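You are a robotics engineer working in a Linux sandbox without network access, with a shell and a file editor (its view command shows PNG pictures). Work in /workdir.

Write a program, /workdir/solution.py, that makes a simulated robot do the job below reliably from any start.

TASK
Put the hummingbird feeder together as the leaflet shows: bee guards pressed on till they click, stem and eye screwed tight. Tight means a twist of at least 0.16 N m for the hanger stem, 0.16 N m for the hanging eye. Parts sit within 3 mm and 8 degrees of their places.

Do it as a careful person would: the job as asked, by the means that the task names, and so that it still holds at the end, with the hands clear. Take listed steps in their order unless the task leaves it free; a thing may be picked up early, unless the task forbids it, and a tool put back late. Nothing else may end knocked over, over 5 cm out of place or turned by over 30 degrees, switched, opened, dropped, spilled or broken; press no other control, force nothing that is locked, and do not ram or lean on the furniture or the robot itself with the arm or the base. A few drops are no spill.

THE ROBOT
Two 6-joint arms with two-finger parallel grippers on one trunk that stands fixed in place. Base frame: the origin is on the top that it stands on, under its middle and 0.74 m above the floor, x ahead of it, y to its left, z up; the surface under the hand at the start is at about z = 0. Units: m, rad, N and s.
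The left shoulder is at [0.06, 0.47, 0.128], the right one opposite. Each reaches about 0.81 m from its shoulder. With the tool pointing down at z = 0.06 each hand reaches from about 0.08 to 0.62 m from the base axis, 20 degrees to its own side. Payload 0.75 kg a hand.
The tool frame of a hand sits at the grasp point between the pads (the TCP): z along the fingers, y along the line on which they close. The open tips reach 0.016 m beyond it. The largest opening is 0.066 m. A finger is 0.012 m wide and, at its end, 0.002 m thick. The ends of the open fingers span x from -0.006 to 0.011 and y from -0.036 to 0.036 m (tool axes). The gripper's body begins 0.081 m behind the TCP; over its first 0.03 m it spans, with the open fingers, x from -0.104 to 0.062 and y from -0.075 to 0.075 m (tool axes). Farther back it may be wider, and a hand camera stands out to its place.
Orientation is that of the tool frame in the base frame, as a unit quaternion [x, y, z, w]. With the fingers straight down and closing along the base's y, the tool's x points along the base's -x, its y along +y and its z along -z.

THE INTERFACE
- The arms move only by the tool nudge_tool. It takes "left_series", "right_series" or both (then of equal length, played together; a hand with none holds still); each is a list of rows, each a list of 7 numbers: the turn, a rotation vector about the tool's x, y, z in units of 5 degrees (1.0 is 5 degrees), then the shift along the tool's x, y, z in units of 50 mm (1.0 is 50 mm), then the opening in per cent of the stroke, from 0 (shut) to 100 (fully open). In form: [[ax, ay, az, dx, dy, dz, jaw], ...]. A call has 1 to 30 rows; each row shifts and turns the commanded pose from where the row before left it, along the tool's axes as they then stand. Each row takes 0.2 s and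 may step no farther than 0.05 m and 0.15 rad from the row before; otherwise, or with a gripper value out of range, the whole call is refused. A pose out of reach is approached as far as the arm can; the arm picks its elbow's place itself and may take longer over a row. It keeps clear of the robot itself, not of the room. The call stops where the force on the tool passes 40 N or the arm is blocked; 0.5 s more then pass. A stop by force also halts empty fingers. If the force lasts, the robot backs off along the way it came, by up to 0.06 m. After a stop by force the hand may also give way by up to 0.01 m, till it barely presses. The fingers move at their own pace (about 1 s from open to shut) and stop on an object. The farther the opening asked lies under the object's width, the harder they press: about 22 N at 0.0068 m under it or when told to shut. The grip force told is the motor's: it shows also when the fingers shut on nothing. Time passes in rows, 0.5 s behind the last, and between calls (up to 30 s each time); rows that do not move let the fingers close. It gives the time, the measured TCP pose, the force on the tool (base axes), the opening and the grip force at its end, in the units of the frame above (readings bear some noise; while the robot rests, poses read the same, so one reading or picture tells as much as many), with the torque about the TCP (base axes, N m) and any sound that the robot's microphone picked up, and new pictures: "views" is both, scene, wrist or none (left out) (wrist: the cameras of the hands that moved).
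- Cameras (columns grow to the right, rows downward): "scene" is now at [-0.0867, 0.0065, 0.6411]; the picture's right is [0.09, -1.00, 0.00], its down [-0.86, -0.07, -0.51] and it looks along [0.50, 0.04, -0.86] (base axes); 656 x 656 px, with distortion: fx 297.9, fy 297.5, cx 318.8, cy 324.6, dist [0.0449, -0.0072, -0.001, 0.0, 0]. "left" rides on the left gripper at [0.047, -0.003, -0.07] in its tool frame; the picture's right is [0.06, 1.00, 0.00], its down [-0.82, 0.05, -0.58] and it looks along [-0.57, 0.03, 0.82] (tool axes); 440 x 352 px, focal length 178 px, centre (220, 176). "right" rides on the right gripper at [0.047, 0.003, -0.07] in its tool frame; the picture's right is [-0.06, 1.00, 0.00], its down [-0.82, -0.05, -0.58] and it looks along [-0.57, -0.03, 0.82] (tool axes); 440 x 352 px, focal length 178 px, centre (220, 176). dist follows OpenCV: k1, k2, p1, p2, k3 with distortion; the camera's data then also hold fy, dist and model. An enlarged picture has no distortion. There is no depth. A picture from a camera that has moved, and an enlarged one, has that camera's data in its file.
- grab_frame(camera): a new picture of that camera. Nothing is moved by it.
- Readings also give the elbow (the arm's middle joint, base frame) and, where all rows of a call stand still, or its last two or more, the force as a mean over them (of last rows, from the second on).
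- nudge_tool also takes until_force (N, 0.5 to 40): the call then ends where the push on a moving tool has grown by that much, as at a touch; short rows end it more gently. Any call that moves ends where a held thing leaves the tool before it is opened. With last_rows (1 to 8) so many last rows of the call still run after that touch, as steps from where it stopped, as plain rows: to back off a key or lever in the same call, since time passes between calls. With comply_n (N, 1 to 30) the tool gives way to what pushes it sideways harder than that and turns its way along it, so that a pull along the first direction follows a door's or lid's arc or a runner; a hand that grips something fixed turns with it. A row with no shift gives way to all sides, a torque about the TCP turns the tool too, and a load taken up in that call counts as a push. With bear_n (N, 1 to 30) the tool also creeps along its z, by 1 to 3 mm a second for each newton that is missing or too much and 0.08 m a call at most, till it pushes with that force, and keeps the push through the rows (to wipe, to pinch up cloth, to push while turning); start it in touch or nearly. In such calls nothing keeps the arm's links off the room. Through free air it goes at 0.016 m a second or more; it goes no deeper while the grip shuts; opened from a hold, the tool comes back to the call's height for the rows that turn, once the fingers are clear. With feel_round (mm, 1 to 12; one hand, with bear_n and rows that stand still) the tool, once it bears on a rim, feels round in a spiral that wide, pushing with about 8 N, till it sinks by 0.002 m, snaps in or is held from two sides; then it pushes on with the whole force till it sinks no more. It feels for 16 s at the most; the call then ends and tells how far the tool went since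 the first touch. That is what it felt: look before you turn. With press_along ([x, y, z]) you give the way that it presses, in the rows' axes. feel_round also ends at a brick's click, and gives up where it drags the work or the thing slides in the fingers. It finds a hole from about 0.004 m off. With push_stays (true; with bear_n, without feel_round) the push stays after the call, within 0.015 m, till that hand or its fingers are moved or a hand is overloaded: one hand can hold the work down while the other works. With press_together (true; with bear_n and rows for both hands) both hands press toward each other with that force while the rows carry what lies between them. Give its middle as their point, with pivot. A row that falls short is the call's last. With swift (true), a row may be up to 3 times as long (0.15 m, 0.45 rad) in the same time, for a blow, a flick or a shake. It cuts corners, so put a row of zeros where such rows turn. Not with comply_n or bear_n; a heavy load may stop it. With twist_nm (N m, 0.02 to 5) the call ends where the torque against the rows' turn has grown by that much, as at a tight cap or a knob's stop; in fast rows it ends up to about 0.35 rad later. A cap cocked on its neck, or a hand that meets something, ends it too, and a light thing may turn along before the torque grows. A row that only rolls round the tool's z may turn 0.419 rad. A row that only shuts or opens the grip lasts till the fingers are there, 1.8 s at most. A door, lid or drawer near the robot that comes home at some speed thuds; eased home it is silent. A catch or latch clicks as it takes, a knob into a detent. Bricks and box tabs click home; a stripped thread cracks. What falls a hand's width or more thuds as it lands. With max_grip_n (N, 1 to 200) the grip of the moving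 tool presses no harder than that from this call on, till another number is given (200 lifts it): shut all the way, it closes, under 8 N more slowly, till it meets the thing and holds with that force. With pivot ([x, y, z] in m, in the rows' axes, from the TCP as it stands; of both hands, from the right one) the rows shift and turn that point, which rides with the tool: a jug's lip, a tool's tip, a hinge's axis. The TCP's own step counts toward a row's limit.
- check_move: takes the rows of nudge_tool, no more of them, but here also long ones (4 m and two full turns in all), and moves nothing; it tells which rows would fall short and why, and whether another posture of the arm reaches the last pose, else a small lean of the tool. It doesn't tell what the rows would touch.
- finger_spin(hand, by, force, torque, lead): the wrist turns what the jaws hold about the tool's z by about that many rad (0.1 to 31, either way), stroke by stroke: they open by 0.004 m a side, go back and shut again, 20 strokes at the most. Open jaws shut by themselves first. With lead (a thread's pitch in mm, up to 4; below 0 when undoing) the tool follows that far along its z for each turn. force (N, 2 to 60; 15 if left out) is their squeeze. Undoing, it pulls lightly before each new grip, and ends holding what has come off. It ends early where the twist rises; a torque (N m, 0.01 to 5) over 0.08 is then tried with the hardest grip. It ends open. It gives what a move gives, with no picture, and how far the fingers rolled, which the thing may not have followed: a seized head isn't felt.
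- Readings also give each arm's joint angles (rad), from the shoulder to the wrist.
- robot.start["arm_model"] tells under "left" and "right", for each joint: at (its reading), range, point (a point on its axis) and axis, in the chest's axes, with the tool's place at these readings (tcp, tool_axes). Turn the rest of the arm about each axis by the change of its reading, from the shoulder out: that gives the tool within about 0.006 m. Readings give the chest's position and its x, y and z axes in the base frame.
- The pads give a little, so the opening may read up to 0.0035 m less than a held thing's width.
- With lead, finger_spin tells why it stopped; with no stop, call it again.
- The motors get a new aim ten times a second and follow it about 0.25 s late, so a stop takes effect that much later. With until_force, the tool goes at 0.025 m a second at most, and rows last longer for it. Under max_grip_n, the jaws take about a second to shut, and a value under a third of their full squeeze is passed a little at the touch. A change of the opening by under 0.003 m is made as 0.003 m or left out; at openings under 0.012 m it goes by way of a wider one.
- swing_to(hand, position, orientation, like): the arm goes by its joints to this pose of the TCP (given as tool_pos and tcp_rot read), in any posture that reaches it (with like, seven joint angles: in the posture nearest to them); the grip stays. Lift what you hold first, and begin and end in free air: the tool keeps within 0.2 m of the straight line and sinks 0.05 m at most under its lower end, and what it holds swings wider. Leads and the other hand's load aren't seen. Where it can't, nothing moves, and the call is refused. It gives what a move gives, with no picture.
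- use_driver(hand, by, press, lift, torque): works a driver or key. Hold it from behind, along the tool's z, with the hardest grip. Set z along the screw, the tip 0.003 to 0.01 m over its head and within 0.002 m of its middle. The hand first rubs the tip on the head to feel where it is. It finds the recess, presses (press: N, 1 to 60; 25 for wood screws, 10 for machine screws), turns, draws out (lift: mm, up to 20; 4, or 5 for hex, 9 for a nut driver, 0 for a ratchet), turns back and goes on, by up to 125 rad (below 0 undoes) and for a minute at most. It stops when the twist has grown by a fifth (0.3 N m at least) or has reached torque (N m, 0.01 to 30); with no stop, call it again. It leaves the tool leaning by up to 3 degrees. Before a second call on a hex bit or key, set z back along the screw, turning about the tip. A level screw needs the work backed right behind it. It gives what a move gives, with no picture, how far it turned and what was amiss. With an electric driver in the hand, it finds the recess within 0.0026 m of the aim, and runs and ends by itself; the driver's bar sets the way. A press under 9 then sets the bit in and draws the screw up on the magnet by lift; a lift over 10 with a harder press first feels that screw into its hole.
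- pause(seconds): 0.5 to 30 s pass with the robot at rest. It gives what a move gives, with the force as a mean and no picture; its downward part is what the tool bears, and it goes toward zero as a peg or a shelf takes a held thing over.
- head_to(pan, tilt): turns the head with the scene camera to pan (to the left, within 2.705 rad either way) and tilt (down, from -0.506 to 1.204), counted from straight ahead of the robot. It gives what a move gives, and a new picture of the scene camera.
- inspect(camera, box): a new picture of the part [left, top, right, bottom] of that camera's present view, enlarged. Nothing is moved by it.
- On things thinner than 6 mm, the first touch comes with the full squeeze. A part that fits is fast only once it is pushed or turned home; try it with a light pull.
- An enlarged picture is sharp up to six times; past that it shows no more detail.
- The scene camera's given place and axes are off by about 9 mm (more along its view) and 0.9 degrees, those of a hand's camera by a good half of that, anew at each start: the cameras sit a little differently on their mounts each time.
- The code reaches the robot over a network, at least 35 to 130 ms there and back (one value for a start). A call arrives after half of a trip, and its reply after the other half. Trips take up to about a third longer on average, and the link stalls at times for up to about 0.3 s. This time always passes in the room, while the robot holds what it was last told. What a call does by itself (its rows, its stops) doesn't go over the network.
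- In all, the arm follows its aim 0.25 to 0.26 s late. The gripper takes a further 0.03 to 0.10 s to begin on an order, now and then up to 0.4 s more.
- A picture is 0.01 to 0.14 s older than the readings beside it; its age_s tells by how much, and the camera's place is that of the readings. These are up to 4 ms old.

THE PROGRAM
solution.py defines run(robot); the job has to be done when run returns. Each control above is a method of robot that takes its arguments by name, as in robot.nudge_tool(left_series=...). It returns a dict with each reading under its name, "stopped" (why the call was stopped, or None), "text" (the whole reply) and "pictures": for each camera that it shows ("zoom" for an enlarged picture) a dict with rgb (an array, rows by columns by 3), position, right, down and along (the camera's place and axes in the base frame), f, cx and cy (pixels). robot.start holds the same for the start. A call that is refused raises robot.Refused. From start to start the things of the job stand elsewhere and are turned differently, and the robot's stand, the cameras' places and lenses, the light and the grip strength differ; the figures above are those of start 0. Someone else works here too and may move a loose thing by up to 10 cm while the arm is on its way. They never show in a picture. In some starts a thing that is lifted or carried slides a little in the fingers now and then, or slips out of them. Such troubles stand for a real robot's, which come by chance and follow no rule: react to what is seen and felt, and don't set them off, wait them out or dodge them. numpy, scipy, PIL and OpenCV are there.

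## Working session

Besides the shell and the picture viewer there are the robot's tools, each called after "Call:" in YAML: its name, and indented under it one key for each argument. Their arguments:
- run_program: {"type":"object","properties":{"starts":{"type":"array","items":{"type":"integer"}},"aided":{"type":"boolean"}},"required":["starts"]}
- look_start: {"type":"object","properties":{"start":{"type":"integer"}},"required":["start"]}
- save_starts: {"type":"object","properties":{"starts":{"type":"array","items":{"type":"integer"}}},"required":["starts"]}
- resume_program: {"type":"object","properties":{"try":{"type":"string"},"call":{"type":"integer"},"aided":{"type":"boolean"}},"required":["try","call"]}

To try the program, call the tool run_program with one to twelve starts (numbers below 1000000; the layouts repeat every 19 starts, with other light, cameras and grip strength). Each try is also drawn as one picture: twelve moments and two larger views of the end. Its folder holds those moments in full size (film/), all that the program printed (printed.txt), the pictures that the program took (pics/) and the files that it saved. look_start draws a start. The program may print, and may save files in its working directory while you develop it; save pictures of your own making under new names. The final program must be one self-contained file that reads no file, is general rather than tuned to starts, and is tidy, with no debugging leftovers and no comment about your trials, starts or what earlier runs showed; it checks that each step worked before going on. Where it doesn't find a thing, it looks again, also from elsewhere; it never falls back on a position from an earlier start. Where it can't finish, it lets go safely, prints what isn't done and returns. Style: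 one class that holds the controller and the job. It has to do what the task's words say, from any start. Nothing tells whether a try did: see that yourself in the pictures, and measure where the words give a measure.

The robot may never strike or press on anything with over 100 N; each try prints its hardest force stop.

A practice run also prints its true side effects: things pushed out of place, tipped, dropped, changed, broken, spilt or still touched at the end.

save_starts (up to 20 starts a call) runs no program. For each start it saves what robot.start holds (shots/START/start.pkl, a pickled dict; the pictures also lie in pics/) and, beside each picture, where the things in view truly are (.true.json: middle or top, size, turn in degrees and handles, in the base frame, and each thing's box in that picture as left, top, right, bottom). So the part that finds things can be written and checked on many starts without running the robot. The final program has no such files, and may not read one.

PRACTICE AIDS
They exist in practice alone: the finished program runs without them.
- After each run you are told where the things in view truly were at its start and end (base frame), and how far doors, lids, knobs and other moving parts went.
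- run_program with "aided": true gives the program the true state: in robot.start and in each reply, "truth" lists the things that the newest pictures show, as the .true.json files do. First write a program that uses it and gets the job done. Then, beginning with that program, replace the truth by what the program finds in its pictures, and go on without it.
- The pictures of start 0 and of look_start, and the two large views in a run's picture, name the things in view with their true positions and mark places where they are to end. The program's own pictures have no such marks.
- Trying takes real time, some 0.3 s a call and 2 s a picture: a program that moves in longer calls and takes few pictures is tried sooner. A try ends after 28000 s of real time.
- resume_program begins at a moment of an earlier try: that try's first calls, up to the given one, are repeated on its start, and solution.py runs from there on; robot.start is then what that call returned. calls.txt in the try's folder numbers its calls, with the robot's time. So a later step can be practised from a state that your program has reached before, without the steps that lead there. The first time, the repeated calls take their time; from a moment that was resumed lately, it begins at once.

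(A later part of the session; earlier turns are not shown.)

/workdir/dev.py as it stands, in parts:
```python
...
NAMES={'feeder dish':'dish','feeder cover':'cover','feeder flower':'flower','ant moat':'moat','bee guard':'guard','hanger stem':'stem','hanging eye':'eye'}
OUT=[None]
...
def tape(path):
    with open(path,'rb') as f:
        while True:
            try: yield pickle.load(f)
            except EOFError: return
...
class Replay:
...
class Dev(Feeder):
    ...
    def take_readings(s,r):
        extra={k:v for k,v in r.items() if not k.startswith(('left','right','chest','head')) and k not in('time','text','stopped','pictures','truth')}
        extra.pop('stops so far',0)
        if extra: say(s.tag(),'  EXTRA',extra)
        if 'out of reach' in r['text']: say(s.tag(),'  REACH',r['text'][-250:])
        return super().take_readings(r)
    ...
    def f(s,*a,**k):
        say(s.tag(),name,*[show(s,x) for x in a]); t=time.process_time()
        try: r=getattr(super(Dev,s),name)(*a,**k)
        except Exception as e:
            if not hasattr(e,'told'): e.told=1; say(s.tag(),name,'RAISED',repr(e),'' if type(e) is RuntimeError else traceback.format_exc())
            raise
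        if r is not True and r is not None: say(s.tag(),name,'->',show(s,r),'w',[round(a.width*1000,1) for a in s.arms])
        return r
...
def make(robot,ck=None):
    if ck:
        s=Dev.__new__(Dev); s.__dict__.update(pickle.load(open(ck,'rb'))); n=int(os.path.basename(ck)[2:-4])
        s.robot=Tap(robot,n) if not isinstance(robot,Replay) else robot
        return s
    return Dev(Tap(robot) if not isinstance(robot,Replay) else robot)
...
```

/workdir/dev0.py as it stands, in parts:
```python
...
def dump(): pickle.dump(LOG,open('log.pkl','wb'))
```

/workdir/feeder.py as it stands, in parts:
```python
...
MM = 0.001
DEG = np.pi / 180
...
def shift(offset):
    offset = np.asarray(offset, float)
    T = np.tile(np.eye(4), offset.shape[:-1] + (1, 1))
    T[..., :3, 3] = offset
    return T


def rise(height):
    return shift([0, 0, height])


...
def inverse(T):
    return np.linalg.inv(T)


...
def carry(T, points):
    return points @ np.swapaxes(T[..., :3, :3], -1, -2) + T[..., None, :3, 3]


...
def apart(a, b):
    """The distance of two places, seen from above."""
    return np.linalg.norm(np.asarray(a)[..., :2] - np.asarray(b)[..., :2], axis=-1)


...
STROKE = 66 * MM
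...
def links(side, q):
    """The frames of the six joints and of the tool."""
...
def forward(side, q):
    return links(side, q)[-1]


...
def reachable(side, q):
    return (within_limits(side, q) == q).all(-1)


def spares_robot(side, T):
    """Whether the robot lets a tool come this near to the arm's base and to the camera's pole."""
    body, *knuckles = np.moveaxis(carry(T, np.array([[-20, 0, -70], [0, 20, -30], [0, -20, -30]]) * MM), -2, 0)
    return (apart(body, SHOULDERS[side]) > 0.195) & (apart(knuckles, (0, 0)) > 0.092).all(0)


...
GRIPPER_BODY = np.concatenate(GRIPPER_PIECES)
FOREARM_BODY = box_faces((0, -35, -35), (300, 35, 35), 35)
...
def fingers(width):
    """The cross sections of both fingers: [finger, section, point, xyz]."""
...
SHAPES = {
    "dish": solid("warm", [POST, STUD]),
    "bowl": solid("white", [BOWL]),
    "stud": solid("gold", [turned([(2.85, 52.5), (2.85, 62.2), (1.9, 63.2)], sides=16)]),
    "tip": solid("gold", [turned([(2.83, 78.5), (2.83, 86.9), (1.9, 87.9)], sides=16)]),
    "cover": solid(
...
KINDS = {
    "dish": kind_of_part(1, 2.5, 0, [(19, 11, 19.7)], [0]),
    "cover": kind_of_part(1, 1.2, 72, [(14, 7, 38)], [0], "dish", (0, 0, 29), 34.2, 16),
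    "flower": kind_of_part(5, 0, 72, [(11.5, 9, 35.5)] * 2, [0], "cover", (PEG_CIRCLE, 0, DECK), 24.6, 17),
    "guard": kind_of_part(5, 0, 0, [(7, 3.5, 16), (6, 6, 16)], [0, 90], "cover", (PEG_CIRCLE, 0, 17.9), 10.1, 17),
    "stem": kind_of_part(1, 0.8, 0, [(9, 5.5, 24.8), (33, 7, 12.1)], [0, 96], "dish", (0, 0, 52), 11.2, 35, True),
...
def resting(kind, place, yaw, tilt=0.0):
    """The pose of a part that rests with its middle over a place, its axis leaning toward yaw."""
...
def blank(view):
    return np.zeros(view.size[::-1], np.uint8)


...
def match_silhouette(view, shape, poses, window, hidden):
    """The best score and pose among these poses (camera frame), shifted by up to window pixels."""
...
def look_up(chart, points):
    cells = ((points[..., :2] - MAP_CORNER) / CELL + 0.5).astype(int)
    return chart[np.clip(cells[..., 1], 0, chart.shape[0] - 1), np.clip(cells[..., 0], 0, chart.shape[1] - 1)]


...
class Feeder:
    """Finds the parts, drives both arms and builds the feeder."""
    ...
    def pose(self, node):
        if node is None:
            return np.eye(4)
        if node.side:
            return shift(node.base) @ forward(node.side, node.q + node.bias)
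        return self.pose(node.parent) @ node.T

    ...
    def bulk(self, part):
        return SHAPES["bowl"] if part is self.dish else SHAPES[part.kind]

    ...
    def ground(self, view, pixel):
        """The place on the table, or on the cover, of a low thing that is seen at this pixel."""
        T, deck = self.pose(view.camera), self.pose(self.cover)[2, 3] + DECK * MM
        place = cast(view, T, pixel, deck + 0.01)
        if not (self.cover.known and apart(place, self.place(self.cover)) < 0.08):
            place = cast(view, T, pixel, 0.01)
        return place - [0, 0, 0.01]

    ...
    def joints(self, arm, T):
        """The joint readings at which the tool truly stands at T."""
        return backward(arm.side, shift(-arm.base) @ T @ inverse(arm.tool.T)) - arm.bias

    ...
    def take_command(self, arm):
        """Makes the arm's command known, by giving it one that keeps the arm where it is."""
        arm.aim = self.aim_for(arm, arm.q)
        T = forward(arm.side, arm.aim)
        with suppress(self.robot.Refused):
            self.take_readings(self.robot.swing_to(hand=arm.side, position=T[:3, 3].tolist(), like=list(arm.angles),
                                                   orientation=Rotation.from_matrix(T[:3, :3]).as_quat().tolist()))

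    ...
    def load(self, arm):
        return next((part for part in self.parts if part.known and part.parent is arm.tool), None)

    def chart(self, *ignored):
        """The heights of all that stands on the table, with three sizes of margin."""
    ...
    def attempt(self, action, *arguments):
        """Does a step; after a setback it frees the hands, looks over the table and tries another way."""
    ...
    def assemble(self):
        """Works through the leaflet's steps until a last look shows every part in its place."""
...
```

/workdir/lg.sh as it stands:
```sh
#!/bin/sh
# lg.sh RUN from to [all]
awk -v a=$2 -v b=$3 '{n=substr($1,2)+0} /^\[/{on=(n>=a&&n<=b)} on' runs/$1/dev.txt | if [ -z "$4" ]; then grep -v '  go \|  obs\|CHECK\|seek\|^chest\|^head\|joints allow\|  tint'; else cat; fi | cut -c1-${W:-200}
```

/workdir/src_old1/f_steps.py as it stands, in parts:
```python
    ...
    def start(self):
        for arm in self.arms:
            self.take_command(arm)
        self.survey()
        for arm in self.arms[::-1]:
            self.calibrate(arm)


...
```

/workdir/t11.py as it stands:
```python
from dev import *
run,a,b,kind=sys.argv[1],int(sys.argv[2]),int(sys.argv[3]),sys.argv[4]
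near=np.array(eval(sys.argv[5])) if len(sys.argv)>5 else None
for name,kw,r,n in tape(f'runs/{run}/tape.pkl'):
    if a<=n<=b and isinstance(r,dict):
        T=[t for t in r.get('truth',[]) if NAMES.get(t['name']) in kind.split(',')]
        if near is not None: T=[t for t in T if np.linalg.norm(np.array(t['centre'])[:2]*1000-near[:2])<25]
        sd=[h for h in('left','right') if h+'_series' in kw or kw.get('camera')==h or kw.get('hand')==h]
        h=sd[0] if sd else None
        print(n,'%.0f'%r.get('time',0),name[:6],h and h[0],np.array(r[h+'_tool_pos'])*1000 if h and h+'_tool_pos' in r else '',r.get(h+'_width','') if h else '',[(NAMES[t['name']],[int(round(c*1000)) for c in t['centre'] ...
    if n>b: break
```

```bash
cd /workdir && python3 t11.py 024_start10 63 104 eye | cut -c1-150; ./lg.sh 024_start10 69 104 all | grep 'obs.*eye' | cut -c1-170;  python3 t11.py 024_start10 149 157 flower "[165,190]"; ./lg.sh 024_start10 154 350 all | grep 'flower2' | cut -c1-170
```

```text
63 130 nudge_ r [200.7 -94.1  20. ] 0.0508 [('eye', [187, -91, 8], 170.0, 104)]
64 132 nudge_ r [200.2 -95.3  18.3] 0.0508 [('eye', [187, -91, 8], 170.0, 104)]
65 133 nudge_ r [200.4 -95.3  18.3] 0.0328 [('eye', [187, -91, 8], 171.0, 104)]
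66 0 inspec r   [('eye', [187, -91, 8], 171.0, 104)]
67 134 nudge_ r [199.4 -96.3  57.1] 0.0 [('eye', [190, -78, 8], 170.0, 101)]
68 135 swing_ l [277.3 464.6 250.8] 0.066 [('eye', [190, -78, 8], 170.0, 101)]
69 136 swing_ r [199.2 -97.5  57.8] 0.0 [('eye', [190, -78, 8], 170.0, 101)]
70 137 nudge_ r [199.2 -97.6  57.9] 0.012 [('eye', [190, -78, 8], 170.0, 101)]
71 139 nudge_ r [199.2 -97.6  88.8] 0.012 [('eye', [190, -78, 8], 170.0, 101)]
72 143 nudge_ r [ 270.4 -477.2  250.8] 0.012 [('eye', [190, -78, 8], 170.0, 101)]
73 144 head_t None   [('eye', [190, -78, 8], 170.0, 101)]
74 0 inspec None   [('eye', [190, -78, 8], 170.0, 101)]
75 0 inspec None   [('eye', [190, -78, 8], 170.0, 101)]
76 150 nudge_ r [203.8 -79.4  58.6] 0.066 [('eye', [190, -78, 8], 170.0, 101)]
77 0 grab_f r   [('eye', [190, -78, 8], 170.0, 101)]
78 152 nudge_ r [206.1 -80.3  19.2] 0.05 [('eye', [190, -78, 8], 170.0, 101)]
79 153 nudge_ r [203.6 -81.1  18.1] 0.05 [('eye', [190, -78, 8], 170.0, 101)]
80 154 nudge_ r [204.  -81.8  17.6] 0.0052 [('eye', [191, -80, 15], 101.0, 80)]
81 155 nudge_ r [203.8 -81.4  17.5] 0.0168 [('eye', [193, -80, 15], 133.0, 80)]
82 156 nudge_ r [204.5 -81.2  48.6] 0.0168 [('eye', [209, -80, 8], 163.0, 103)]
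83 160 nudge_ r [ 269.7 -477.7  251.2] 0.0168 [('eye', [212, -81, 8], 163.0, 101)]
84 162 head_t None   [('eye', [212, -81, 8], 163.0, 101)]
85 0 inspec None   [('eye', [212, -81, 8], 163.0, 101)]
86 0 inspec None   [('eye', [212, -81, 8], 163.0, 101)]
87 0 inspec None   [('eye', [212, -81, 8], 163.0, 101)]
88 168 nudge_ r [226.9 -83.6  57.6] 0.066 [('eye', [212, -81, 8], 163.0, 101)]
89 0 grab_f r   [('eye', [212, -81, 8], 163.0, 101)]
90 170 nudge_ r [225.5 -83.1  19.1] 0.05 [('eye', [212, -81, 8], 163.0, 101)]
91 171 nudge_ r [226.2 -82.9  19.8] 0.0044 [('eye', [212, -84, 15], -98.0, 80)]
92 172 swing_ l [277.2 464.7 250.9] 0.066 [('eye', [212, -85, 15], -97.0, 80)]
93 173 swing_ r [226.  -83.4  19.9] 0.0044 [('eye', [212, -85, 15], -97.0, 80)]
94 174 nudge_ r [226.  -83.4  19.9] 0.0168 [('eye', [215, -86, 15], -50.0, 80)]
95 176 nudge_ r [225.8 -84.   70.5] 0.0168 [('eye', [234, -86, 8], -16.0, 101)]
96 180 nudge_ r [ 270.1 -477.1  251.3] 0.0168 [('eye', [232, -86, 8], -16.0, 104)]
97 181 head_t None   [('eye', [232, -86, 8], -16.0, 104)]
98 0 inspec None   [('eye', [232, -86, 8], -16.0, 104)]
99 186 nudge_ r [245.7 -84.5  59.9] 0.066 [('eye', [232, -86, 8], -16.0, 104)]
100 0 grab_f r   [('eye', [232, -86, 8], -16.0, 104)]
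101 188 nudge_ r [246.8 -85.2  21.5] 0.05 [('eye', [232, -86, 8], -16.0, 104)]
102 189 nudge_ r [246.3 -86.4  20. ] 0.05 [('eye', [232, -86, 8], -16.0, 104)]
103 190 nudge_ r [246.3 -86.4  19.9] 0.0328 [('eye', [232, -85, 8], -16.0, 104)]
104 0 inspec r   [('eye', [232, -85, 8], -16.0, 104)]
[75 144s]   obs scene z4.0 eye14 True share 0.72/244 d [-1.38 -0.01 -0.2 ] [ 0.   3.  -0.8] err [4.8 5.1 0.2] tilt 101
[77 150s]   obs right z1.0 eye14 True share 0.59/184 d [-0.69 -0.43 -1.73] [-0.   0.6 -0.2] err [4.6 3.5 0.2] tilt 101
[86 162s]   obs scene z4.0 eye14 False share 0.49/242 d [0. 0. 0.] [-0. -0.  0.] err [5.2 5.1 0.2] tilt 101
[87 162s]   obs scene z4.0 eye14 True share 0.61/237 d [-0.28 -0.26 -0.49] [-0.  -0.8  0.2] err [5.7 4.4 0.2] tilt 101
[89 168s]   obs right z1.0 eye14 True share 0.61/180 d [-0.52 -0.33 -1.14] [-0.   2.7 -0.7] err [4.7 3.6 0.1] tilt 101
[98 181s]   obs scene z4.0 eye14 True share 0.74/243 d [-1.05  0.07  0.35] [ 0.   1.  -0.2] err [4.7 5.7 0.2] tilt 104
[100 186s]   obs right z1.0 eye14 True share 0.85/165 d [ 0.12 -0.17 -0.73] [ 0.   0.8 -0.2] err [4.  5.1 0.2] tilt 104
[104 190s]   obs right z3.1 eye14 True share 0.93/549 d [-0.39  0.49  1.13] [0.3 0.1 0.1] err [4.6 4.1 0.3] tilt 104
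149 260 nudge_ l [150.9 200.6  19.6] 0.0512 [('flower', [155, 210, 8], -2.0, 0)]
150 262 nudge_ l [151.7 201.1  19. ] 0.0324 [('flower', [156, 210, 8], -2.0, 0)]
151 0 inspec l   [('flower', [156, 210, 8], -2.0, 0)]
152 263 nudge_ l [150.7 203.2  58.1] 0.0 [('flower', [171, 166, 8], 43.0, 180)]
153 264 swing_ l [151.1 202.8  58.2] 0.0 [('flower', [171, 166, 8], 43.0, 180)]
154 265 swing_ r [ 267.4 -477.8  249.6] 0.0568 [('flower', [171, 166, 8], 43.0, 180)]
155 266 nudge_ l [151.5 202.6  58.1] 0.012 [('flower', [171, 166, 8], 43.0, 180)]
156 268 nudge_ l [150.6 204.   89.1] 0.012 [('flower', [171, 166, 8], 43.0, 180)]
157 272 nudge_ l [277.1 461.7 248.7] 0.012 [('flower', [171, 166, 8], 43.0, 180)]
[160 273s]   tint scene flower2 False 0.0
[160 273s]   tint scene flower2 False 0.0
[160 273s]   tint scene flower2 False 0.0
[160 273s]   tint scene flower2 False 0.0
[160 273s]   tint scene flower2 False 0.0
[164 273s]   obs scene z4.0 flower2 True share 0.90/118 d [ 0.23 -0.09 -0.03] [-0.   0.   1.7] err [-1.4  2.8 -0.8] tilt 180
[216 345s] pick left flower2 [172 168  18]/180
[219 353s]   obs left z1.0 flower2 False share 0.43/86 d [-0. -0.  0.] [-0.  0. -0.] err [-1.5  2.1 -0.8] tilt 180
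[225 361s]   tint scene flower2 False 0.0
[225 361s]   tint scene flower2 False 0.0
[233 361s]   obs scene z4.0 flower2 True share 0.89/118 d [ 0.15 -0.07 -0.03] [-0.   0.   1.7] err [-1.5  2.1 -0.8] tilt 180
[233 361s] pick left flower2 [172 168  18]/180
[235 368s]   obs left z1.0 flower2 False share 0.40/86 d [0. 0. 0.] [ 0. -0. -0.] err [-1.5  2.1 -0.8] tilt 180
[241 376s]   tint scene flower2 False 0.0
[241 376s]   tint scene flower2 False 0.0
[249 376s]   obs scene z4.0 flower2 True share 0.86/118 d [ 0.11 -0.07 -0.03] [-0.   0.   1.5] err [-1.5  2.1 -0.8] tilt 180
[249 376s] pick left flower2 [170 165  18]/180
[251 383s]   obs left z1.0 flower2 True share 0.69/88 d [ 4.99  1.18 -0.27] [ 0.  -0.   0.2] err [-0.2  6.6 -0.8] tilt 180
[253 384s]   obs left z1.0 flower2 True share 0.67/87 d [ 0.12  0.07 -0.16] [-0.   0.  -0.3] err [-0.1  6.7 -0.8] tilt 180
[256 388s]   grip flower2 w 32.4 N 33.1
[257 388s]   obs left z3.5 flower2 False share 0.08/273 d [-0.  0.  0.] [ 0.  0. -0.] err [ 2.   7.4 -0.6] tilt 180
[257 388s]   obs left z3.5 flower2 True share 0.87/259 d [-1.01 -3.09 -9.35] [-1.4 -0.9  0.5] err [ 4.   5.  -9.9] tilt 180
[258 390s] fit left flower2
[261 393s]   obs left z3.9 flower2 True share 0.82/294 d [ 0.19  0.75 -3.54] [ 2.  -0.8 -0.1] err [ 3.3  5.3 -9.1] tilt 177
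[264 397s] enter flower2 True off [ 0.01  1.28 19.75] entry 24.6 calls 3
[268 401s]   tint left flower2 True 0.66
```

```bash
cd /workdir && python3 t11.py 024_start12 295 303 stem | cut -c1-150; echo; ./lg.sh 024_start3 550 592 all | grep -v 'tint\|CHECK\|^chest\|^head' | cut -c1-170 | tail -42; python3 t11.py 024_start3 553 591 moat | cut -c1-120 | awk '!s[$(NF-4) $(NF-3) $(NF-2) $(NF-1) $NF]++'
```

```text
295 0 grab_f r   [('stem', [408, -139, 10], -43.0, 94)]
296 457 nudge_ r [ 406.5 -145.    20.5] 0.0281 [('stem', [408, -139, 10], -43.0, 94)]
297 458 nudge_ r [ 406.4 -144.7   19.5] 0.0107 [('stem', [409, -140, 10], -42.0, 95)]
298 0 inspec r   [('stem', [409, -140, 10], -42.0, 95)]
299 460 nudge_ r [ 406.6 -146.4   57.6] 0.0 [('stem', [413, -123, 10], 114.0, 95)]
300 461 swing_ l [271.9 462.2 249.7] 0.031 [('stem', [413, -123, 10], 113.0, 94)]
301 462 swing_ r [ 407.7 -145.7   57.3] 0.0 [('stem', [413, -123, 10], 113.0, 94)]
302 463 nudge_ r [ 407.5 -145.9   58.5] 0.0119 [('stem', [413, -123, 10], 113.0, 94)]
303 465 nudge_ r [ 417.7 -137.5   60.4] 0.0119 [('stem', [413, -123, 10], 113.0, 94)]

[562 819s]   obs scene z4.3 cover1 True share 0.93/1325 d [0.19 0.25 0.08] [-0. -0. -0.] err [-8.1 -4.1  0.2] tilt 0
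[562 819s] track 0.0 ('cover', [0.282, 0.018, 0.044], 89.0, 0) ('stem', [0.281, 0.019, 0.096], 60.0, 0)
[564 819s]   obs scene z4.0 moat13 True share 0.98/102 d [-0.8   0.04  0.01] [ 0. -0.  0.] err [-7.4 -6.2  0. ] tilt 0
[564 819s] advance
[564 819s] fetch moat
[564 819s] relay moat13
[564 819s] pick left moat13 [479  22  20]/168
[566 829s]   go l 30 [479  22  62] e [0.2 0.2 2.1] dq [-1 -5  4  4 -1  2] F [-3.9, 4.0, -0.5]
[567 829s]   obs left z1.0 moat13 True share 0.99/137 d [0.03 0.29 0.04] [ 0. -0. -0.] err [-7.4 -6.   0. ] tilt 0
[568 831s]   go l 5 [479  22  24] e [ 0.4 -0.4  3.3] dq [-2 -7  3  6 -3 -3] F [-0.4, 0.3, 0.6]
[569 832s]   go l 1 [479  22  19] e [ 0.1  0.1 -0.7] dq [  1  -4  12  -1 -11   0] F [2.4, -2.1, 1.0]
[570 834s]   grip moat13 w 49.4 N 28.6
[571 834s]   obs left z2.1 moat13 True share 0.99/342 d [ 0.33 -0.57  0.04] [0.1 0.  0.9] err [-7.6 -5.7 -0.2] tilt 0
[572 835s]   go l 4 [477  24  61] e [-1.3  0.5  1.4] dq [-1 -2 -1  0  8 -1] F [-1.4, 0.7, -1.6]
[572 835s] put_down left moat13 [425 125   0]/0
[573 839s]   go l 13 [421 122  60] e [0.3 0.3 0.5] dq [ 2 -3  4 -2 -5  2] F [2.1, -3.4, 0.5]
[574 839s]   obs left z2.1 moat13 True share 1.00/339 d [-0.05 -0.08  0.04] [-0.2 -0.2 -0.1] err [-7.6 -4.8  0.3] tilt 0
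[575 841s]   go l 4 [421 121  28] e [ 0.2 -1.2  3.1] dq [-1 -9  6 -1 -9  1] F [0.8, -0.4, 0.8]
[576 842s]   go l 3 [421 121  20] e [-0.1 -1.1  3. ] dq [-1 -9  5 -1 -7 -1] F [-0.4, -0.3, 3.6]
[578 845s]   go l 5 [419 122  70] e [-2.   0.2  0.9] dq [ 0 -6  6 -7  1  8] F [-0.9, 0.8, -1.2]
[578 845s] pick left moat13 [423 122  21]/180
[579 847s]   go l 4 [423 122  62] e [-0.2  0.3  1.2] dq [-1 -5  4  4 -2 -2] F [-1.8, 2.2, 0.2]
[580 847s]   obs left z1.0 moat13 True share 0.99/145 d [2.6  8.42 0.03] [0.  0.  0.1] err [-6.4 -5.6  0. ] tilt 0
[581 848s]   go l 1 [417 127  62] e [-0.1 -0.3  0.9] dq [-2 -3  1  4 -2 -2] F [3.5, -2.2, 0.0]
[582 848s]   obs left z1.0 moat13 True share 0.97/145 d [-0.01 -0.24  0.03] [ 0.  0. -0.] err [-6.2 -5.6  0. ] tilt 0
[583 850s]   go l 5 [419 127  24] e [1.1 0.2 2.9] dq [ 0 -7  2  4 -3 -4] F [0.0, -0.6, 0.9]
[584 851s]   go l 1 [418 128  22] e [-0.2  0.3  1.1] dq [ 0 -4  3  0 -1  0] F [-0.7, 1.5, 1.0]
[585 853s]   grip moat13 w 49.4 N 28.9
[586 853s]   obs left z2.1 moat13 True share 0.93/328 d [-0.17 -0.38 -0.17] [ 0.3 -0.3  1. ] err [-6.8 -5.2  0. ] tilt 0
[587 855s]   go l 4 [417 130  62] e [-1.2  1.2  0.2] dq [-1  0 -1  3 10 -2] F [-1.2, -0.6, -1.6]
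[587 855s] fetch -> left w [49.4, 66.0]
[587 855s] fit left moat13
[588 858s]   go l 13 [272  15 181] e [-0.9  1.2  1.2] dq [ 0 -7  8 -2 -2  3] F [-1.7, 4.2, -0.8]
[589 858s]   obs left z1.4 cover1 True share 0.94/568 d [-0.46 -0.03  0.29] [0.  0.1 0. ] err [-7.5 -4.3  0.3] tilt 0
[590 858s]   obs left z2.1 moat13 False share 0.47/332 d [ 0. -0.  0.] [-0.  0. -0.] err [-6.3 -4.4  0.5] tilt 0
[590 858s]   obs left z2.1 moat13 False share 0.48/334 d [ 0. -0.  0.] [-0.  0. -0.] err [-6.3 -4.4  0.5] tilt 0
[590 858s] fit RAISED RuntimeError("the moat isn't seen in the hand") 
[590 858s] FREE HANDS
[590 858s] withdraw left
[591 860s]   go l 4 [270  18 213] e [-1.3  1.8  0.6] dq [-1 -8 11  1 -1  1] F [-2.4, 3.4, -2.2]
[591 860s] put_down left moat13 [375 175   0]/0
[592 864s]   go l 11 [375 175  64] e [1.7 0.6 2.2] dq [ 2 -3 -3  4  1 -3] F [0.3, -0.7, 0.5]
553 798 nudge_ l [281.9  25.  188.5] 0.0385 [('moat', [454, -10, 12], -33.0, 0)]
555 807 nudge_ l [454.2  -1.2  67.2] 0.066 [('moat', [491, 27, 12], -31.0, 0)]
572 835 nudge_ l [485.5  33.9  61.6] 0.0494 [('moat', [489, 28, 53], -31.0, 0)]
573 839 nudge_ l [427.5 132.   60. ] 0.0494 [('moat', [432, 130, 52], 29.0, 0)]
575 841 nudge_ l [427.7 130.9  28.7] 0.0494 [('moat', [432, 129, 21], 28.0, 1)]
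576 842 nudge_ l [427.5 131.   20.2] 0.0494 [('moat', [432, 129, 12], 29.0, 1)]
577 843 nudge_ l [427.3 131.5  20.2] 0.066 [('moat', [426, 135, 12], 29.0, 0)]
587 855 nudge_ l [422.9 139.2  64.6] 0.0494 [('moat', [424, 137, 52], 29.0, 1)]
588 858 nudge_ l [278.3  25.4 183. ] 0.0494 [('moat', [279, 20, 170], -11.0, 0)]
591 860 nudge_ l [276.5  28.3 215.8] 0.0494 [('moat', [277, 23, 203], -12.0, 0)]
```

```bash
cd /workdir && for r in 3 5 12 18; do echo "== $r"; grep '] track\|] roll\|] steady [lr]\|] enter [se]\|withdraw' runs/024_start$r/dev.txt | sed -E "s/\('cover', \[([-0-9.]+), ([-0-9.]+), [0-9.]+\], ([-0-9.]+).*/\1 \2 \3/; s/ T .*//; s/ off.*//" | awk '/enter stem/{on=1} on' | awk '{ $2=""; printf "%s |", $0} END{print ""}' | sed 's/track //g; s/  */ /g' | cut -c1-1500; done
```

```text
== 3
[422 enter stem12 True |[424 roll -2.55 -> 2.54 False |[425 24.3 0.269 0.008 108.0 |[430 0.1 0.269 0.008 108.0 |[436 roll -2.64 -> 2.45 False |[437 0.5 0.269 0.009 107.0 |[442 roll -2.52 -> 2.57 False |[443 0.5 0.27 0.009 107.0 |[450 roll -2.66 -> 2.73 False |[451 5.2 0.273 0.012 102.0 |[460 roll -2.49 -> -1.77 True |[461 1.8 0.275 0.013 100.0 |[462 steady right left |[468 0.2 0.275 0.013 100.0 |[471 roll -1.52 -> -1.47 False |[473 0.6 0.275 0.013 99.0 |[476 roll -1.72 -> -1.48 False |[478 2.1 0.277 0.014 97.0 |[482 roll -1.70 -> -1.51 False |[484 0.5 0.277 0.014 97.0 |[487 roll -1.51 -> -1.48 False |[489 1.0 0.278 0.015 96.0 |[492 roll -1.72 -> -1.48 False |[494 1.1 0.278 0.016 95.0 |[501 roll -1.72 -> -1.48 False |[503 1.3 0.279 0.016 94.0 |[507 roll -1.72 -> -1.47 False |[509 1.1 0.28 0.017 92.0 |[513 roll -1.71 -> -1.47 False |[514 withdraw right |[516 0.3 0.28 0.017 92.0 |[516 withdraw left |[518 withdraw left |[520 withdraw right |[525 0.1 0.28 0.017 92.0 |[528 0.0 0.28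 0.017 92.0 |[535 roll -2.52 -> -2.50 True |[536 0.8 0.28 0.017 91.0 |[537 steady right left |[543 2.6 0.28 0.017 91.0 |[549 roll -1.41 -> -0.97 True |[550 withdraw right |[552 0.1 0.282 0.018 89.0 |[552 withdraw left |[557 withdraw left |[562 0.0 0.282 0.018 89.0 |[590 withdraw left |[597 withdraw left |[601 0.0 0.282 0.018 89.0 |[641 withdraw right |[648 withdraw right |[652 0.0 0.282 0.018 89.0 |[660 withdraw right |[667 withdraw right |[671 0.0 0.282 0.018 89.0 |[685 enter eye14 True |[687 roll -2.39 
== 5
[387 enter stem12 True |[389 roll -2.43 -> 2.66 False |[390 0.2 0.25 -0.002 -39.0 |[395 0.0 0.25 -0.002 -39.0 |[401 roll -2.49 -> 2.60 False |[402 0.5 0.249 0.0 -40.0 |[408 roll -2.62 -> 2.47 False |[409 5.5 0.253 0.002 -45.0 |[415 roll -2.51 -> 2.59 False |[416 1.4 0.253 0.003 -46.0 |[424 roll -2.65 -> 1.19 True |[425 1.5 0.252 0.005 -45.0 |[426 steady right left |[432 0.1 0.252 0.005 -45.0 |[435 roll 0.66 -> 0.80 False |[437 0.0 0.252 0.005 -45.0 |[440 roll 0.81 -> 0.85 False |[442 0.1 0.252 0.005 -45.0 |[445 roll 0.85 -> 0.88 False |[447 0.2 0.252 0.005 -45.0 |[450 roll 0.88 -> 0.92 False |[452 1.1 0.253 0.006 -46.0 |[455 roll 0.68 -> 0.82 False |[457 0.9 0.254 0.006 -47.0 |[460 roll 0.83 -> 0.87 False |[462 2.0 0.255 0.008 -49.0 |[465 roll 0.66 -> 0.79 False |[467 0.0 0.255 0.008 -49.0 |[470 roll 0.79 -> 0.82 False |[471 withdraw right |[473 0.2 0.255 0.008 -50.0 |[473 withdraw left |[475 withdraw left |[477 withdraw right |[482 0.1 0.255 0.008 -50.0 |[485 0.0 0.255 0.008 -50.0 |[494 roll -2.57 -> -1.90 True |[495 22.1 0.256 0.009 -72.0 |[496 steady right left |[502 0.0 0.256 0.009 -72.0 |[508 roll -1.91 -> -1.60 True |[509 withdraw right |[511 7.7 0.262 0.012 -80.0 |[511 withdraw left |[540 withdraw left |[547 withdraw left |[551 0.0 0.263 0.015 -80.0 |[627 enter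 eye14 True |[629 roll -2.31 -> 2.48 False |[630 4.2 0.264 0.015 -84.0 |[634 withdraw right |[639 0.1 0.264 0.015 -84.0 |[642 0.0 0.264 0.015 -84.0 |[650 roll 0.22 -> 2.61 False |[651 0.5 0.265 0.016 -84.0 |[657 
== 12
[332 enter stem12 True |[334 roll -2.59 -> 2.49 False |[335 30.0 0.255 -0.013 112.0 |[340 0.2 0.255 -0.013 112.0 |[347 roll -2.69 -> 2.70 False |[348 3.1 0.255 -0.015 109.0 |[354 roll -2.53 -> 2.55 False |[355 1.5 0.255 -0.018 108.0 |[361 roll -2.68 -> 2.70 False |[362 4.6 0.253 -0.019 103.0 |[370 roll -2.54 -> -2.14 True |[371 12.1 0.252 -0.019 90.0 |[372 steady left right |[378 0.7 0.252 -0.019 90.0 |[381 roll -1.08 -> -0.99 False |[383 0.3 0.252 -0.019 90.0 |[386 roll -1.23 -> -1.00 False |[388 3.2 0.249 -0.017 87.0 |[392 roll -1.20 -> -1.01 False |[394 0.4 0.249 -0.018 86.0 |[397 roll -1.01 -> -0.97 False |[399 1.2 0.248 -0.017 85.0 |[403 roll -1.20 -> -0.96 False |[405 1.0 0.246 -0.017 84.0 |[408 roll -1.21 -> -0.98 False |[410 0.6 0.246 -0.017 83.0 |[414 roll -1.23 -> -0.99 False |[416 0.3 0.245 -0.018 84.0 |[420 roll -0.99 -> -0.96 False |[421 withdraw left |[423 0.2 0.245 -0.018 83.0 |[423 withdraw right |[425 withdraw left |[427 withdraw right |[432 0.0 0.245 -0.018 83.0 |[435 0.1 0.245 -0.018 83.0 |[442 roll -2.54 -> -2.38 True |[443 7.1 0.244 -0.018 76.0 |[444 steady right left |[450 0.2 0.244 -0.018 76.0 |[454 roll -1.35 -> -0.47 False |[456 7.6 0.25 -0.018 69.0 |[462 roll -1.36 -> -0.72 True |[463 withdraw right |[465 10.4 0.258 -0.016 58.0 |[465 withdraw left |[520 enter eye14 True |[522 roll -2.42 -> 2.67 False |[523 1.9 0.257 -0.016 56.0 |[528 0.1 0.257 -0.016 56.0 |[534 roll -0.45 -> 2.54 False |[535 0.4 0.256 -0.017 56.0 |[541 roll -0.59 -> 2.69 False |[542 
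== 18
[302 enter stem12 True |[304 roll -2.49 -> 2.60 False |[305 26.6 0.253 -0.005 4.0 |[310 0.0 0.253 -0.005 4.0 |[315 roll -2.65 -> 2.73 False |[316 1.5 0.252 -0.006 3.0 |[322 roll -2.50 -> 2.59 False |[323 0.7 0.252 -0.008 3.0 |[328 roll -2.64 -> 2.45 False |[329 2.0 0.251 -0.01 0.0 |[337 roll -2.51 -> -1.70 True |[338 26.4 0.247 -0.011 -46.0 |[339 steady left right |[345 0.0 0.247 -0.011 -46.0 |[348 roll -0.93 -> -0.89 False |[350 3.5 0.247 -0.011 -46.0 |[353 roll -0.95 -> -0.92 False |[355 4.1 0.246 -0.011 -46.0 |[358 roll -0.85 -> -0.80 False |[360 0.7 0.247 -0.011 -46.0 |[364 roll -0.81 -> -0.77 False |[366 0.8 0.246 -0.012 -46.0 |[369 roll -1.01 -> -0.97 False |[371 0.3 0.246 -0.011 -47.0 |[375 roll -0.97 -> -0.93 False |[377 0.1 0.246 -0.011 -47.0 |[381 roll -0.93 -> -0.89 False |[383 1.4 0.244 -0.012 -48.0 |[387 roll -0.91 -> -0.86 False |[388 withdraw left |[390 1.2 0.244 -0.012 -48.0 |[390 withdraw right |[392 withdraw left |[394 withdraw right |[399 1.2 0.244 -0.012 -48.0 |[402 0.0 0.244 -0.012 -48.0 |[410 roll -2.73 -> -2.08 True |[411 1.9 0.245 -0.011 -50.0 |[412 steady right left |[418 0.1 0.245 -0.011 -50.0 |[422 roll -2.35 -> -2.32 False |[424 0.8 0.244 -0.01 -49.0 |[427 roll -2.32 -> -2.29 False |[429 0.0 0.244 -0.01 -49.0 |[432 roll -2.29 -> -2.25 False |[434 0.2 0.244 -0.01 -49.0 |[437 roll -2.51 -> -2.37 False |[439 0.3 0.244 -0.01 -49.0 |[444 roll -2.37 -> -2.33 False |[446 0.1 0.244 -0.01 -49.0 |[449 roll -2.33 -> -2.29 False |[451 0.2 0.244 -0.01 -49.0 |[4
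```

```bash
cd /workdir && cp feeder.py scratch/feeder024.py && cat > t13.py <<'E'
"""replay up to a failing travel and explain it"""
from dev import *
import dev,glob
dev.OUT[0]=open('/dev/null','w')
run,at=sys.argv[1],int(sys.argv[2])
n=max(k for k in (int(os.path.basename(p)[2:-4]) for p in glob.glob(f'runs/{run}/ck*.pkl')) if k<=at)
r=Replay('runs/'+run,n); s=make(r,f'runs/{run}/ck{n}.pkl'); Dev.save=lambda *a:None
def why(s,arm,q,chart,roomy):
    frames = shift(arm.base) @ np.array(links(arm.side, q + arm.bias)); tips=fingers(min(max(arm.width,arm.opening),STROKE)).reshape(-1,3); held=s.load(arm)
    if held and roomy: tips=np.r_[tips,carry(held.T,s.bulk(held).points[::5])]
    cl=[(carry(Tt,pts)[:,2]-look_up(h,carry(Tt,pts))).min()*1000 for Tt,pts,h in ((frames[-1],tips,chart.roomy if roomy else chart.tight),(frames[-1],GRIPPER_BODY,chart.wide),(frames[2],FOREARM_BODY,chart.wide))]
    return 'q',q,'reach',reachable(arm.side,q),'spares',spares_robot(arm.side,forward(arm.side,q)),np.round(cl)
def travel(s,arm,T,chart):
    try: Feeder.travel(s,arm,T,chart)
    except RuntimeError as e:
        if s.robot.n>=at:
            print(s.robot.n,e,arm.side,'from',s.pose(arm.tool)[:3,3]*1000,'to',T[:3,3]*1000,'load',s.load(arm) and s.load(arm).kind,[f.name for f in traceback.extract_stack()[-6:-1] if f.name!='f'])
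            for nm,P in(('here',s.pose(arm.tool)),('goal',T)):
                for up in(0,0.016,0.03,0.06): print(' ',nm,up,*why(s,arm,s.joints(arm,rise(up)@P),chart,up>0))
            pickle.dump((s.__dict__|{'robot':None},arm.side,T),open('scratch/travel.pkl','wb'))
            raise End
        raise
Dev.travel=travel
try: s.assemble() if n>2 else s.attempt(s.survey)
except End as e: print(e)
E
for a in "024_start1 2" "024_start1 481" "024_start10 411" "024_start3 691" "024_start5 633"; do python3 t13.py $a | grep -v '^Setback'; done
```

```text
2 there is no free way left from [352.   28.2 212.1] to [280. 470. 250.] load None ['attempt', 'attempt', 'survey', 'park']
  here 0 q [-0.99  0.79  0.39  0.    1.98 -0.98] reach False spares True [195. 266. 258.]
  here 0.016 q [-0.99  0.86  0.2   0.    2.1  -0.98] reach False spares True [195. 280. 242.]
  here 0.03 q [-0.99  0.84  0.2   0.    2.12 -0.98] reach False spares True [206. 290. 247.]
  here 0.06 q [-0.99  0.8   0.2   0.    2.16 -0.98] reach False spares True [227. 311. 259.]
  goal 0 q [ 0.   -0.46  1.94  0.    1.66  0.  ] reach True spares True [233. 304. 196.]
  goal 0.016 q [ 0.   -0.45  1.88  0.    1.71  0.  ] reach True spares True [236. 320. 198.]
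  goal 0.03 q [ 0.   -0.44  1.83  0.    1.76  0.  ] reach True spares True [250. 334. 194.]
  goal 0.06 q [ 0.   -0.42  1.71  0.    1.85  0.  ] reach True spares True [280. 364. 197.]

481 there is no free way left from [201.98 172.88  56.7 ] to [194.04 171.54  58.07] load guard ['<genexpr>', 'relay', 'put_down']
  here 0 q [-1.11  0.08  2.07  0.04  1.03 -0.82] reach True spares True [ 40.  94. 195.]
  here 0.016 q [-1.11  0.06  2.05  0.04  1.08 -0.82] reach True spares True [ 39. 110. 197.]
  here 0.03 q [-1.11  0.03  2.02  0.04  1.13 -0.82] reach True spares True [ 53. 124. 197.]
  here 0.06 q [-1.11 -0.01  1.96  0.04  1.23 -0.82] reach True spares True [ 83. 154. 199.]
  goal 0 q [-1.41  0.15  2.07  0.55  1.15 -2.56] reach False spares True [ 38.  75. 201.]
  goal 0.016 q [-1.41  0.11  2.05  0.54  1.19 -2.53] reach False spares True [ 41.  91. 216.]
  goal 0.03 q [-1.41  0.09  2.03  0.53  1.23 -2.51] reach False spares True [ 55. 105. 194.]
  goal 0.06 q [-1.41  0.04  1.98  0.52  1.32 -2.46] reach False spares True [ 85. 135. 196.]

411 there is no free way left from [432.33  96.66  77.5 ] to [422.72  94.21  57.57] load None ['<genexpr>', 'relay', 'pick']
  here 0 q [-0.7   1.05  0.4  -0.31  2.    1.66] reach False spares True [ 49. 102. 140.]
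  here 0.016 q [-0.7   1.13  0.2  -0.33  2.12  1.62] reach False spares True [ 37. 117.  98.]
  here 0.03 q [-0.7   1.1   0.2  -0.33  2.14  1.61] reach False spares True [ 49. 130. 107.]
  here 0.06 q [-0.7   1.06  0.2  -0.34  2.18  1.59] reach False spares True [ 76. 158. 126.]
  goal 0 q [-0.89  0.64  1.2   0.19  1.28  1.53] reach True spares True [ 41.  50. 152.]
  goal 0.016 q [-0.89  0.63  1.17  0.19  1.32  1.54] reach True spares True [ 43.  66. 163.]
  goal 0.03 q [-0.89  0.61  1.14  0.19  1.36  1.55] reach True spares True [ 57.  80. 173.]
  goal 0.06 q [-0.89  0.6   1.07  0.19  1.45  1.57] reach True spares True [ 87. 110. 194.]

691 there is no free way right from [275.2   12.22 210.72] to [ 280. -470.  250.] load None ['advance', 'screw_tight', 'take_turn', 'park']
  here 0 q [ 1.15  0.81  0.35 -0.02  1.97  2.68] reach False spares True [ 66. 105. 181.]
  here 0.016 q [ 1.15  0.86  0.2  -0.02  2.07  2.68] reach False spares True [ 14. 106. 193.]
  here 0.03 q [ 1.15  0.84  0.2  -0.02  2.09  2.68] reach False spares True [ 24. 108. 209.]
  here 0.06 q [ 1.15  0.8   0.2  -0.02  2.13  2.68] reach False spares True [ 45. 129. 239.]
  goal 0 q [ 0.02 -0.43  1.92 -0.    1.65 -0.02] reach True spares True [233. 304. 197.]
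  goal 0.016 q [ 0.02 -0.43  1.86 -0.    1.7  -0.02] reach True spares True [236. 320. 199.]
  goal 0.03 q [ 0.02 -0.42  1.81 -0.    1.74 -0.02] reach True spares True [250. 334. 196.]
  goal 0.06 q [ 0.02 -0.4   1.69 -0.    1.84 -0.02] reach True spares True [280. 364. 198.]

633 there is no free way right from [272.95  17.28 215.04] to [ 280. -470.  250.] load None ['advance', 'screw_tight', 'take_turn', 'park']
  here 0 q [ 1.19  0.82  0.33 -0.05  2.01  2.48] reach False spares True [ 71. 109. 183.]
  here 0.016 q [ 1.19  0.86  0.19 -0.05  2.1   2.48] reach False spares True [ 17. 114. 195.]
  here 0.03 q [ 1.19  0.84  0.19 -0.05  2.12  2.48] reach False spares True [ 27. 116. 207.]
  here 0.06 q [ 1.19  0.8   0.19 -0.05  2.16  2.48] reach False spares True [ 48. 132. 243.]
  goal 0 q [ 0.03 -0.51  1.98 -0.05  1.67  0.04] reach True spares True [233. 304. 192.]
  goal 0.016 q [ 0.03 -0.51  1.92 -0.05  1.73  0.04] reach True spares True [236. 320. 195.]
  goal 0.03 q [ 0.03 -0.5   1.87 -0.05  1.77  0.04] reach True spares True [250. 334. 191.]
  goal 0.06 q [ 0.03 -0.47  1.75 -0.05  1.87  0.04] reach True spares True [280. 364. 193.]
```

```bash
cd /workdir && cat > t14.py <<'E'
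"""scores of the resting poses at the first survey"""
from dev import *
import dev,glob
dev.OUT[0]=open('/dev/null','w'); Dev.save=lambda *a:None
crops=[]
def identify(s,view,colour,middle,extent):
    T,place=s.pose(view.camera),s.ground(view,middle); out=[]
    for kind in ('guard','flower','moat'):
        shape=SHAPES[kind]
        if shape.colour!=colour or not 0.7<extent/shape.radius<3.6: continue
        for tilt in {'guard':(0,90),'flower':(0,48,180),'moat':(0,90,180)}[kind]:
            yaws=np.arange(0,360 if tilt%180 else KINDS[kind].period or 1,12)*DEG
            poses=resting(kind,place,yaws,tilt*DEG)
            window=(4*MM+min(0.5*shape.radius,0.02))*view.f/np.linalg.norm(T[:3,3]-place)
            score,pose=match_silhouette(view,shape,inverse(T)@poses,window,blank(view)); out.append('%s%d %.2f'%(kind[0],tilt,score))
        t=min(s.robot.last['truth'],key=lambda t:apart(t['centre'],place))
        if NAMES.get(t['name'])==kind:
            res.setdefault(kind,[]).append(' '.join(out))
            x,y=middle.astype(int); crops.append(cv2.getRectSubPix(np.clip(view.image,0,255).astype(np.uint8),(110,110),(float(x),float(y))))
    return Feeder.identify(s,view,colour,middle,extent)
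Dev.identify=identify
for run in sorted(glob.glob('runs/024_*')):
    res={}
    s=make(Replay(run)); 
    try:
        for a in s.arms: s.take_command(a)
        s.attempt(s.survey)
    except End as e: print(e)
    print(run[9:],' | '.join(res['guard'])); print('      ',' | '.join(res['flower'][:3]),'||',res['moat'][0])
crops=crops[:84]
cv2.imwrite('v/a.png',np.vstack([np.hstack(crops[i:i+14]) for i in range(0,len(crops)-13,14)])[...,::-1])
E
python3 t14.py; python3 -c "
import pickle
s=pickle.load(open('shots/0/start.pkl','rb'))
for j in s['arm_model']['right']['joints'] if 'joints' in s['arm_model']['right'] else s['arm_model']['right']: print(j)
"
```

```text
start0 g0 0.88 g90 0.88 | g0 0.87 g90 0.86 | g0 0.88 g90 0.87 | g0 0.89 g90 0.87 | g0 0.87 g90 0.82
       f0 0.79 f48 0.58 f180 0.77 | f0 0.79 f48 0.59 f180 0.80 | f0 0.82 f48 0.58 f180 0.81 || m0 0.89 m90 0.80 m180 0.90
Setback: there is no free way
start1 g0 0.87 g90 0.87 | g0 0.87 g90 0.86 | g0 0.83 g90 0.84 | g0 0.87 g90 0.86 | g0 0.90 g90 0.85
       f0 0.83 f48 0.72 f180 0.80 | f0 0.79 f48 0.68 f180 0.81 | f0 0.79 f48 0.57 f180 0.80 || m0 0.88 m90 0.67 m180 0.89
start10 g0 0.81 g90 0.85 | g0 0.82 g90 0.84 | g0 0.79 g90 0.81 | g0 0.79 g90 0.81 | g0 0.82 g90 0.83
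       f0 0.77 f48 0.69 f180 0.79 | f0 0.77 f48 0.76 f180 0.79 | f0 0.08 f48 0.08 f180 0.08 || m0 0.90 m90 0.49 m180 0.90
start12 g0 0.89 g90 0.85 | g0 0.88 g90 0.81 | g0 0.89 g90 0.87 | g0 0.87 g90 0.84 | g0 0.86 g90 0.85
       f0 0.80 f48 0.55 f180 0.81 | f0 0.81 f48 0.58 f180 0.81 | f0 0.81 f48 0.61 f180 0.80 || m0 0.87 m90 0.78 m180 0.87
start18 g0 0.91 g90 0.88 | g0 0.87 g90 0.84 | g0 0.89 g90 0.86 | g0 0.88 g90 0.84 | g0 0.87 g90 0.80 | g0 0.09 g90 0.11 | g0 0.08 g90 0.10
       f0 0.84 f48 0.61 f180 0.81 | f0 0.83 f48 0.65 f180 0.83 | f0 0.82 f48 0.67 f180 0.78 || m0 0.89 m90 0.83 m180 0.87
start3 g0 0.85 g90 0.84 | g0 0.86 g90 0.82 | g0 0.90 g90 0.82 | g0 0.88 g90 0.85 | g0 0.02 g90 0.03 | g0 0.02 g90 0.04 | g0 0.89 g90 0.81
       f0 0.78 f48 0.61 f180 0.80 | f0 0.77 f48 0.70 f180 0.80 | f0 0.79 f48 0.56 f180 0.79 || m0 0.86 m90 0.83 m180 0.85
start4 g0 0.89 g90 0.88 | g0 0.86 g90 0.82 | g0 0.90 g90 0.83 | g0 0.90 g90 0.81 | g0 0.88 g90 0.84
       f0 0.80 f48 0.71 f180 0.85 | f0 0.81 f48 0.78 f180 0.86 | f0 0.82 f48 0.64 f180 0.80 || m0 0.89 m90 0.52 m180 0.87
start5 g0 0.86 g90 0.81 | g0 0.86 g90 0.83 | g0 0.84 g90 0.83 | g0 0.85 g90 0.84 | g0 0.87 g90 0.81
       f0 0.80 f48 0.63 f180 0.84 | f0 0.82 f48 0.68 f180 0.83 | f0 0.81 f48 0.75 f180 0.85 || m0 0.90 m90 0.77 m180 0.89
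at
range
point
axis
slides
tcp
tool_axes
```

View /workdir/v/a.png

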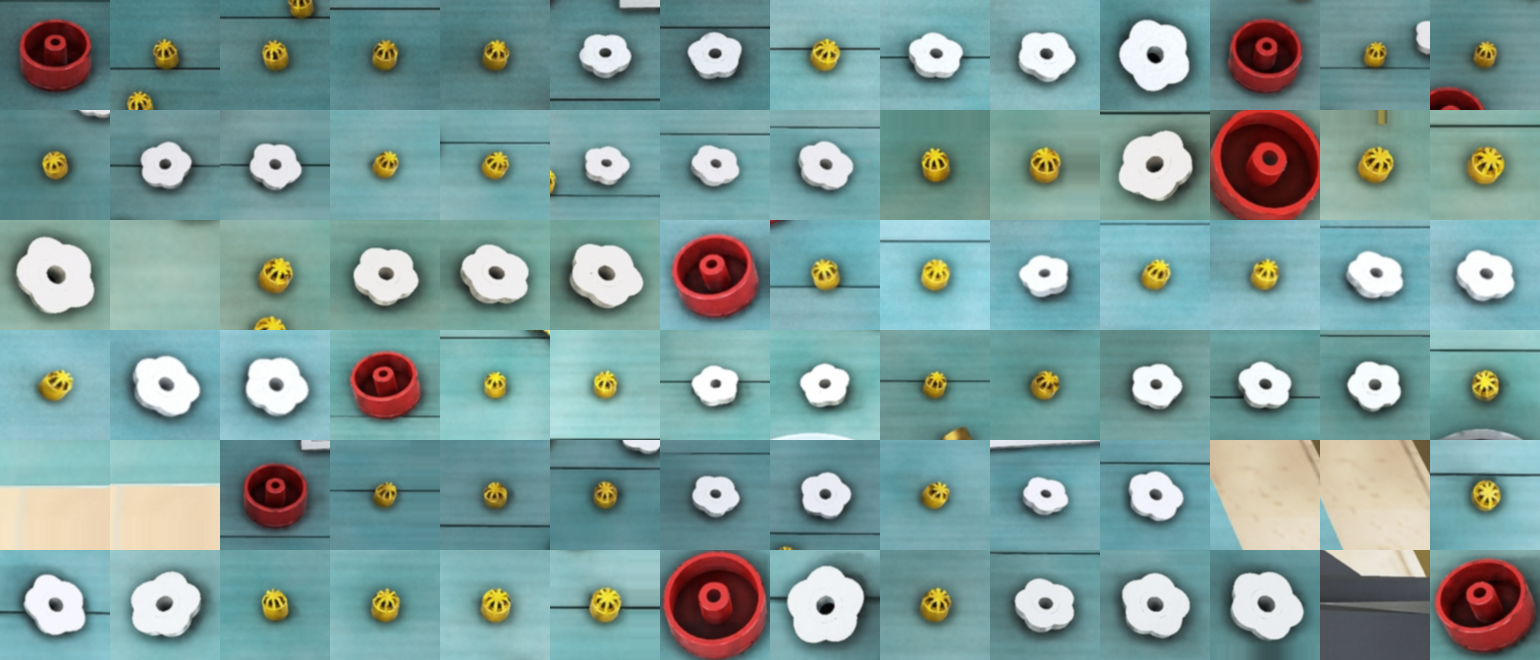

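```bash
cd /workdir && python3 - <<'E'
from dev import *
s=pickle.load(open('shots/0/start.pkl','rb'))
print(s['arm_model']['right']['range'],s['arm_model']['left']['range'])
want={'024_start10':[149-2,151,164,219,251,257,261,268,390],'024_start0':[394,398,414],'024_start3':[567,571,590]}
ims=[]
for run,ns in want.items():
    for name,kw,r,n in tape(f'runs/{run}/tape.pkl'):
        if n in ns or (run=='024_start10' and n==148):
            if isinstance(r,dict) and r.get('pictures'):
                im=list(r['pictures'].values())[0]['rgb']; im=cv2.resize(im,(440,352)).copy(); cv2.putText(im,f'{run[9:]} {n}',(5,20),0,0.6,(0,0,255),2); ims.append(im)
while len(ims)%4: ims.append(ims[0]*0)
cv2.imwrite('v/b.png',np.vstack([np.hstack(ims[i:i+4]) for i in range(0,len(ims),4)])[...,::-1])
E
```

```text
[[-3.05433, 3.05433], [-1.81514, 1.22173], [0.0, 0.0], [0.03491, 3.10669], [-3.05433, 3.05433], [-1.8326, 2.19911], [-3.05433, 3.05433]] [[-3.05433, 3.05433], [-1.81514, 1.22173], [0.0, 0.0], [0.03491, 3.10669], [-3.05433, 3.05433], [-1.8326, 2.19911], [-3.05433, 3.05433]]
```

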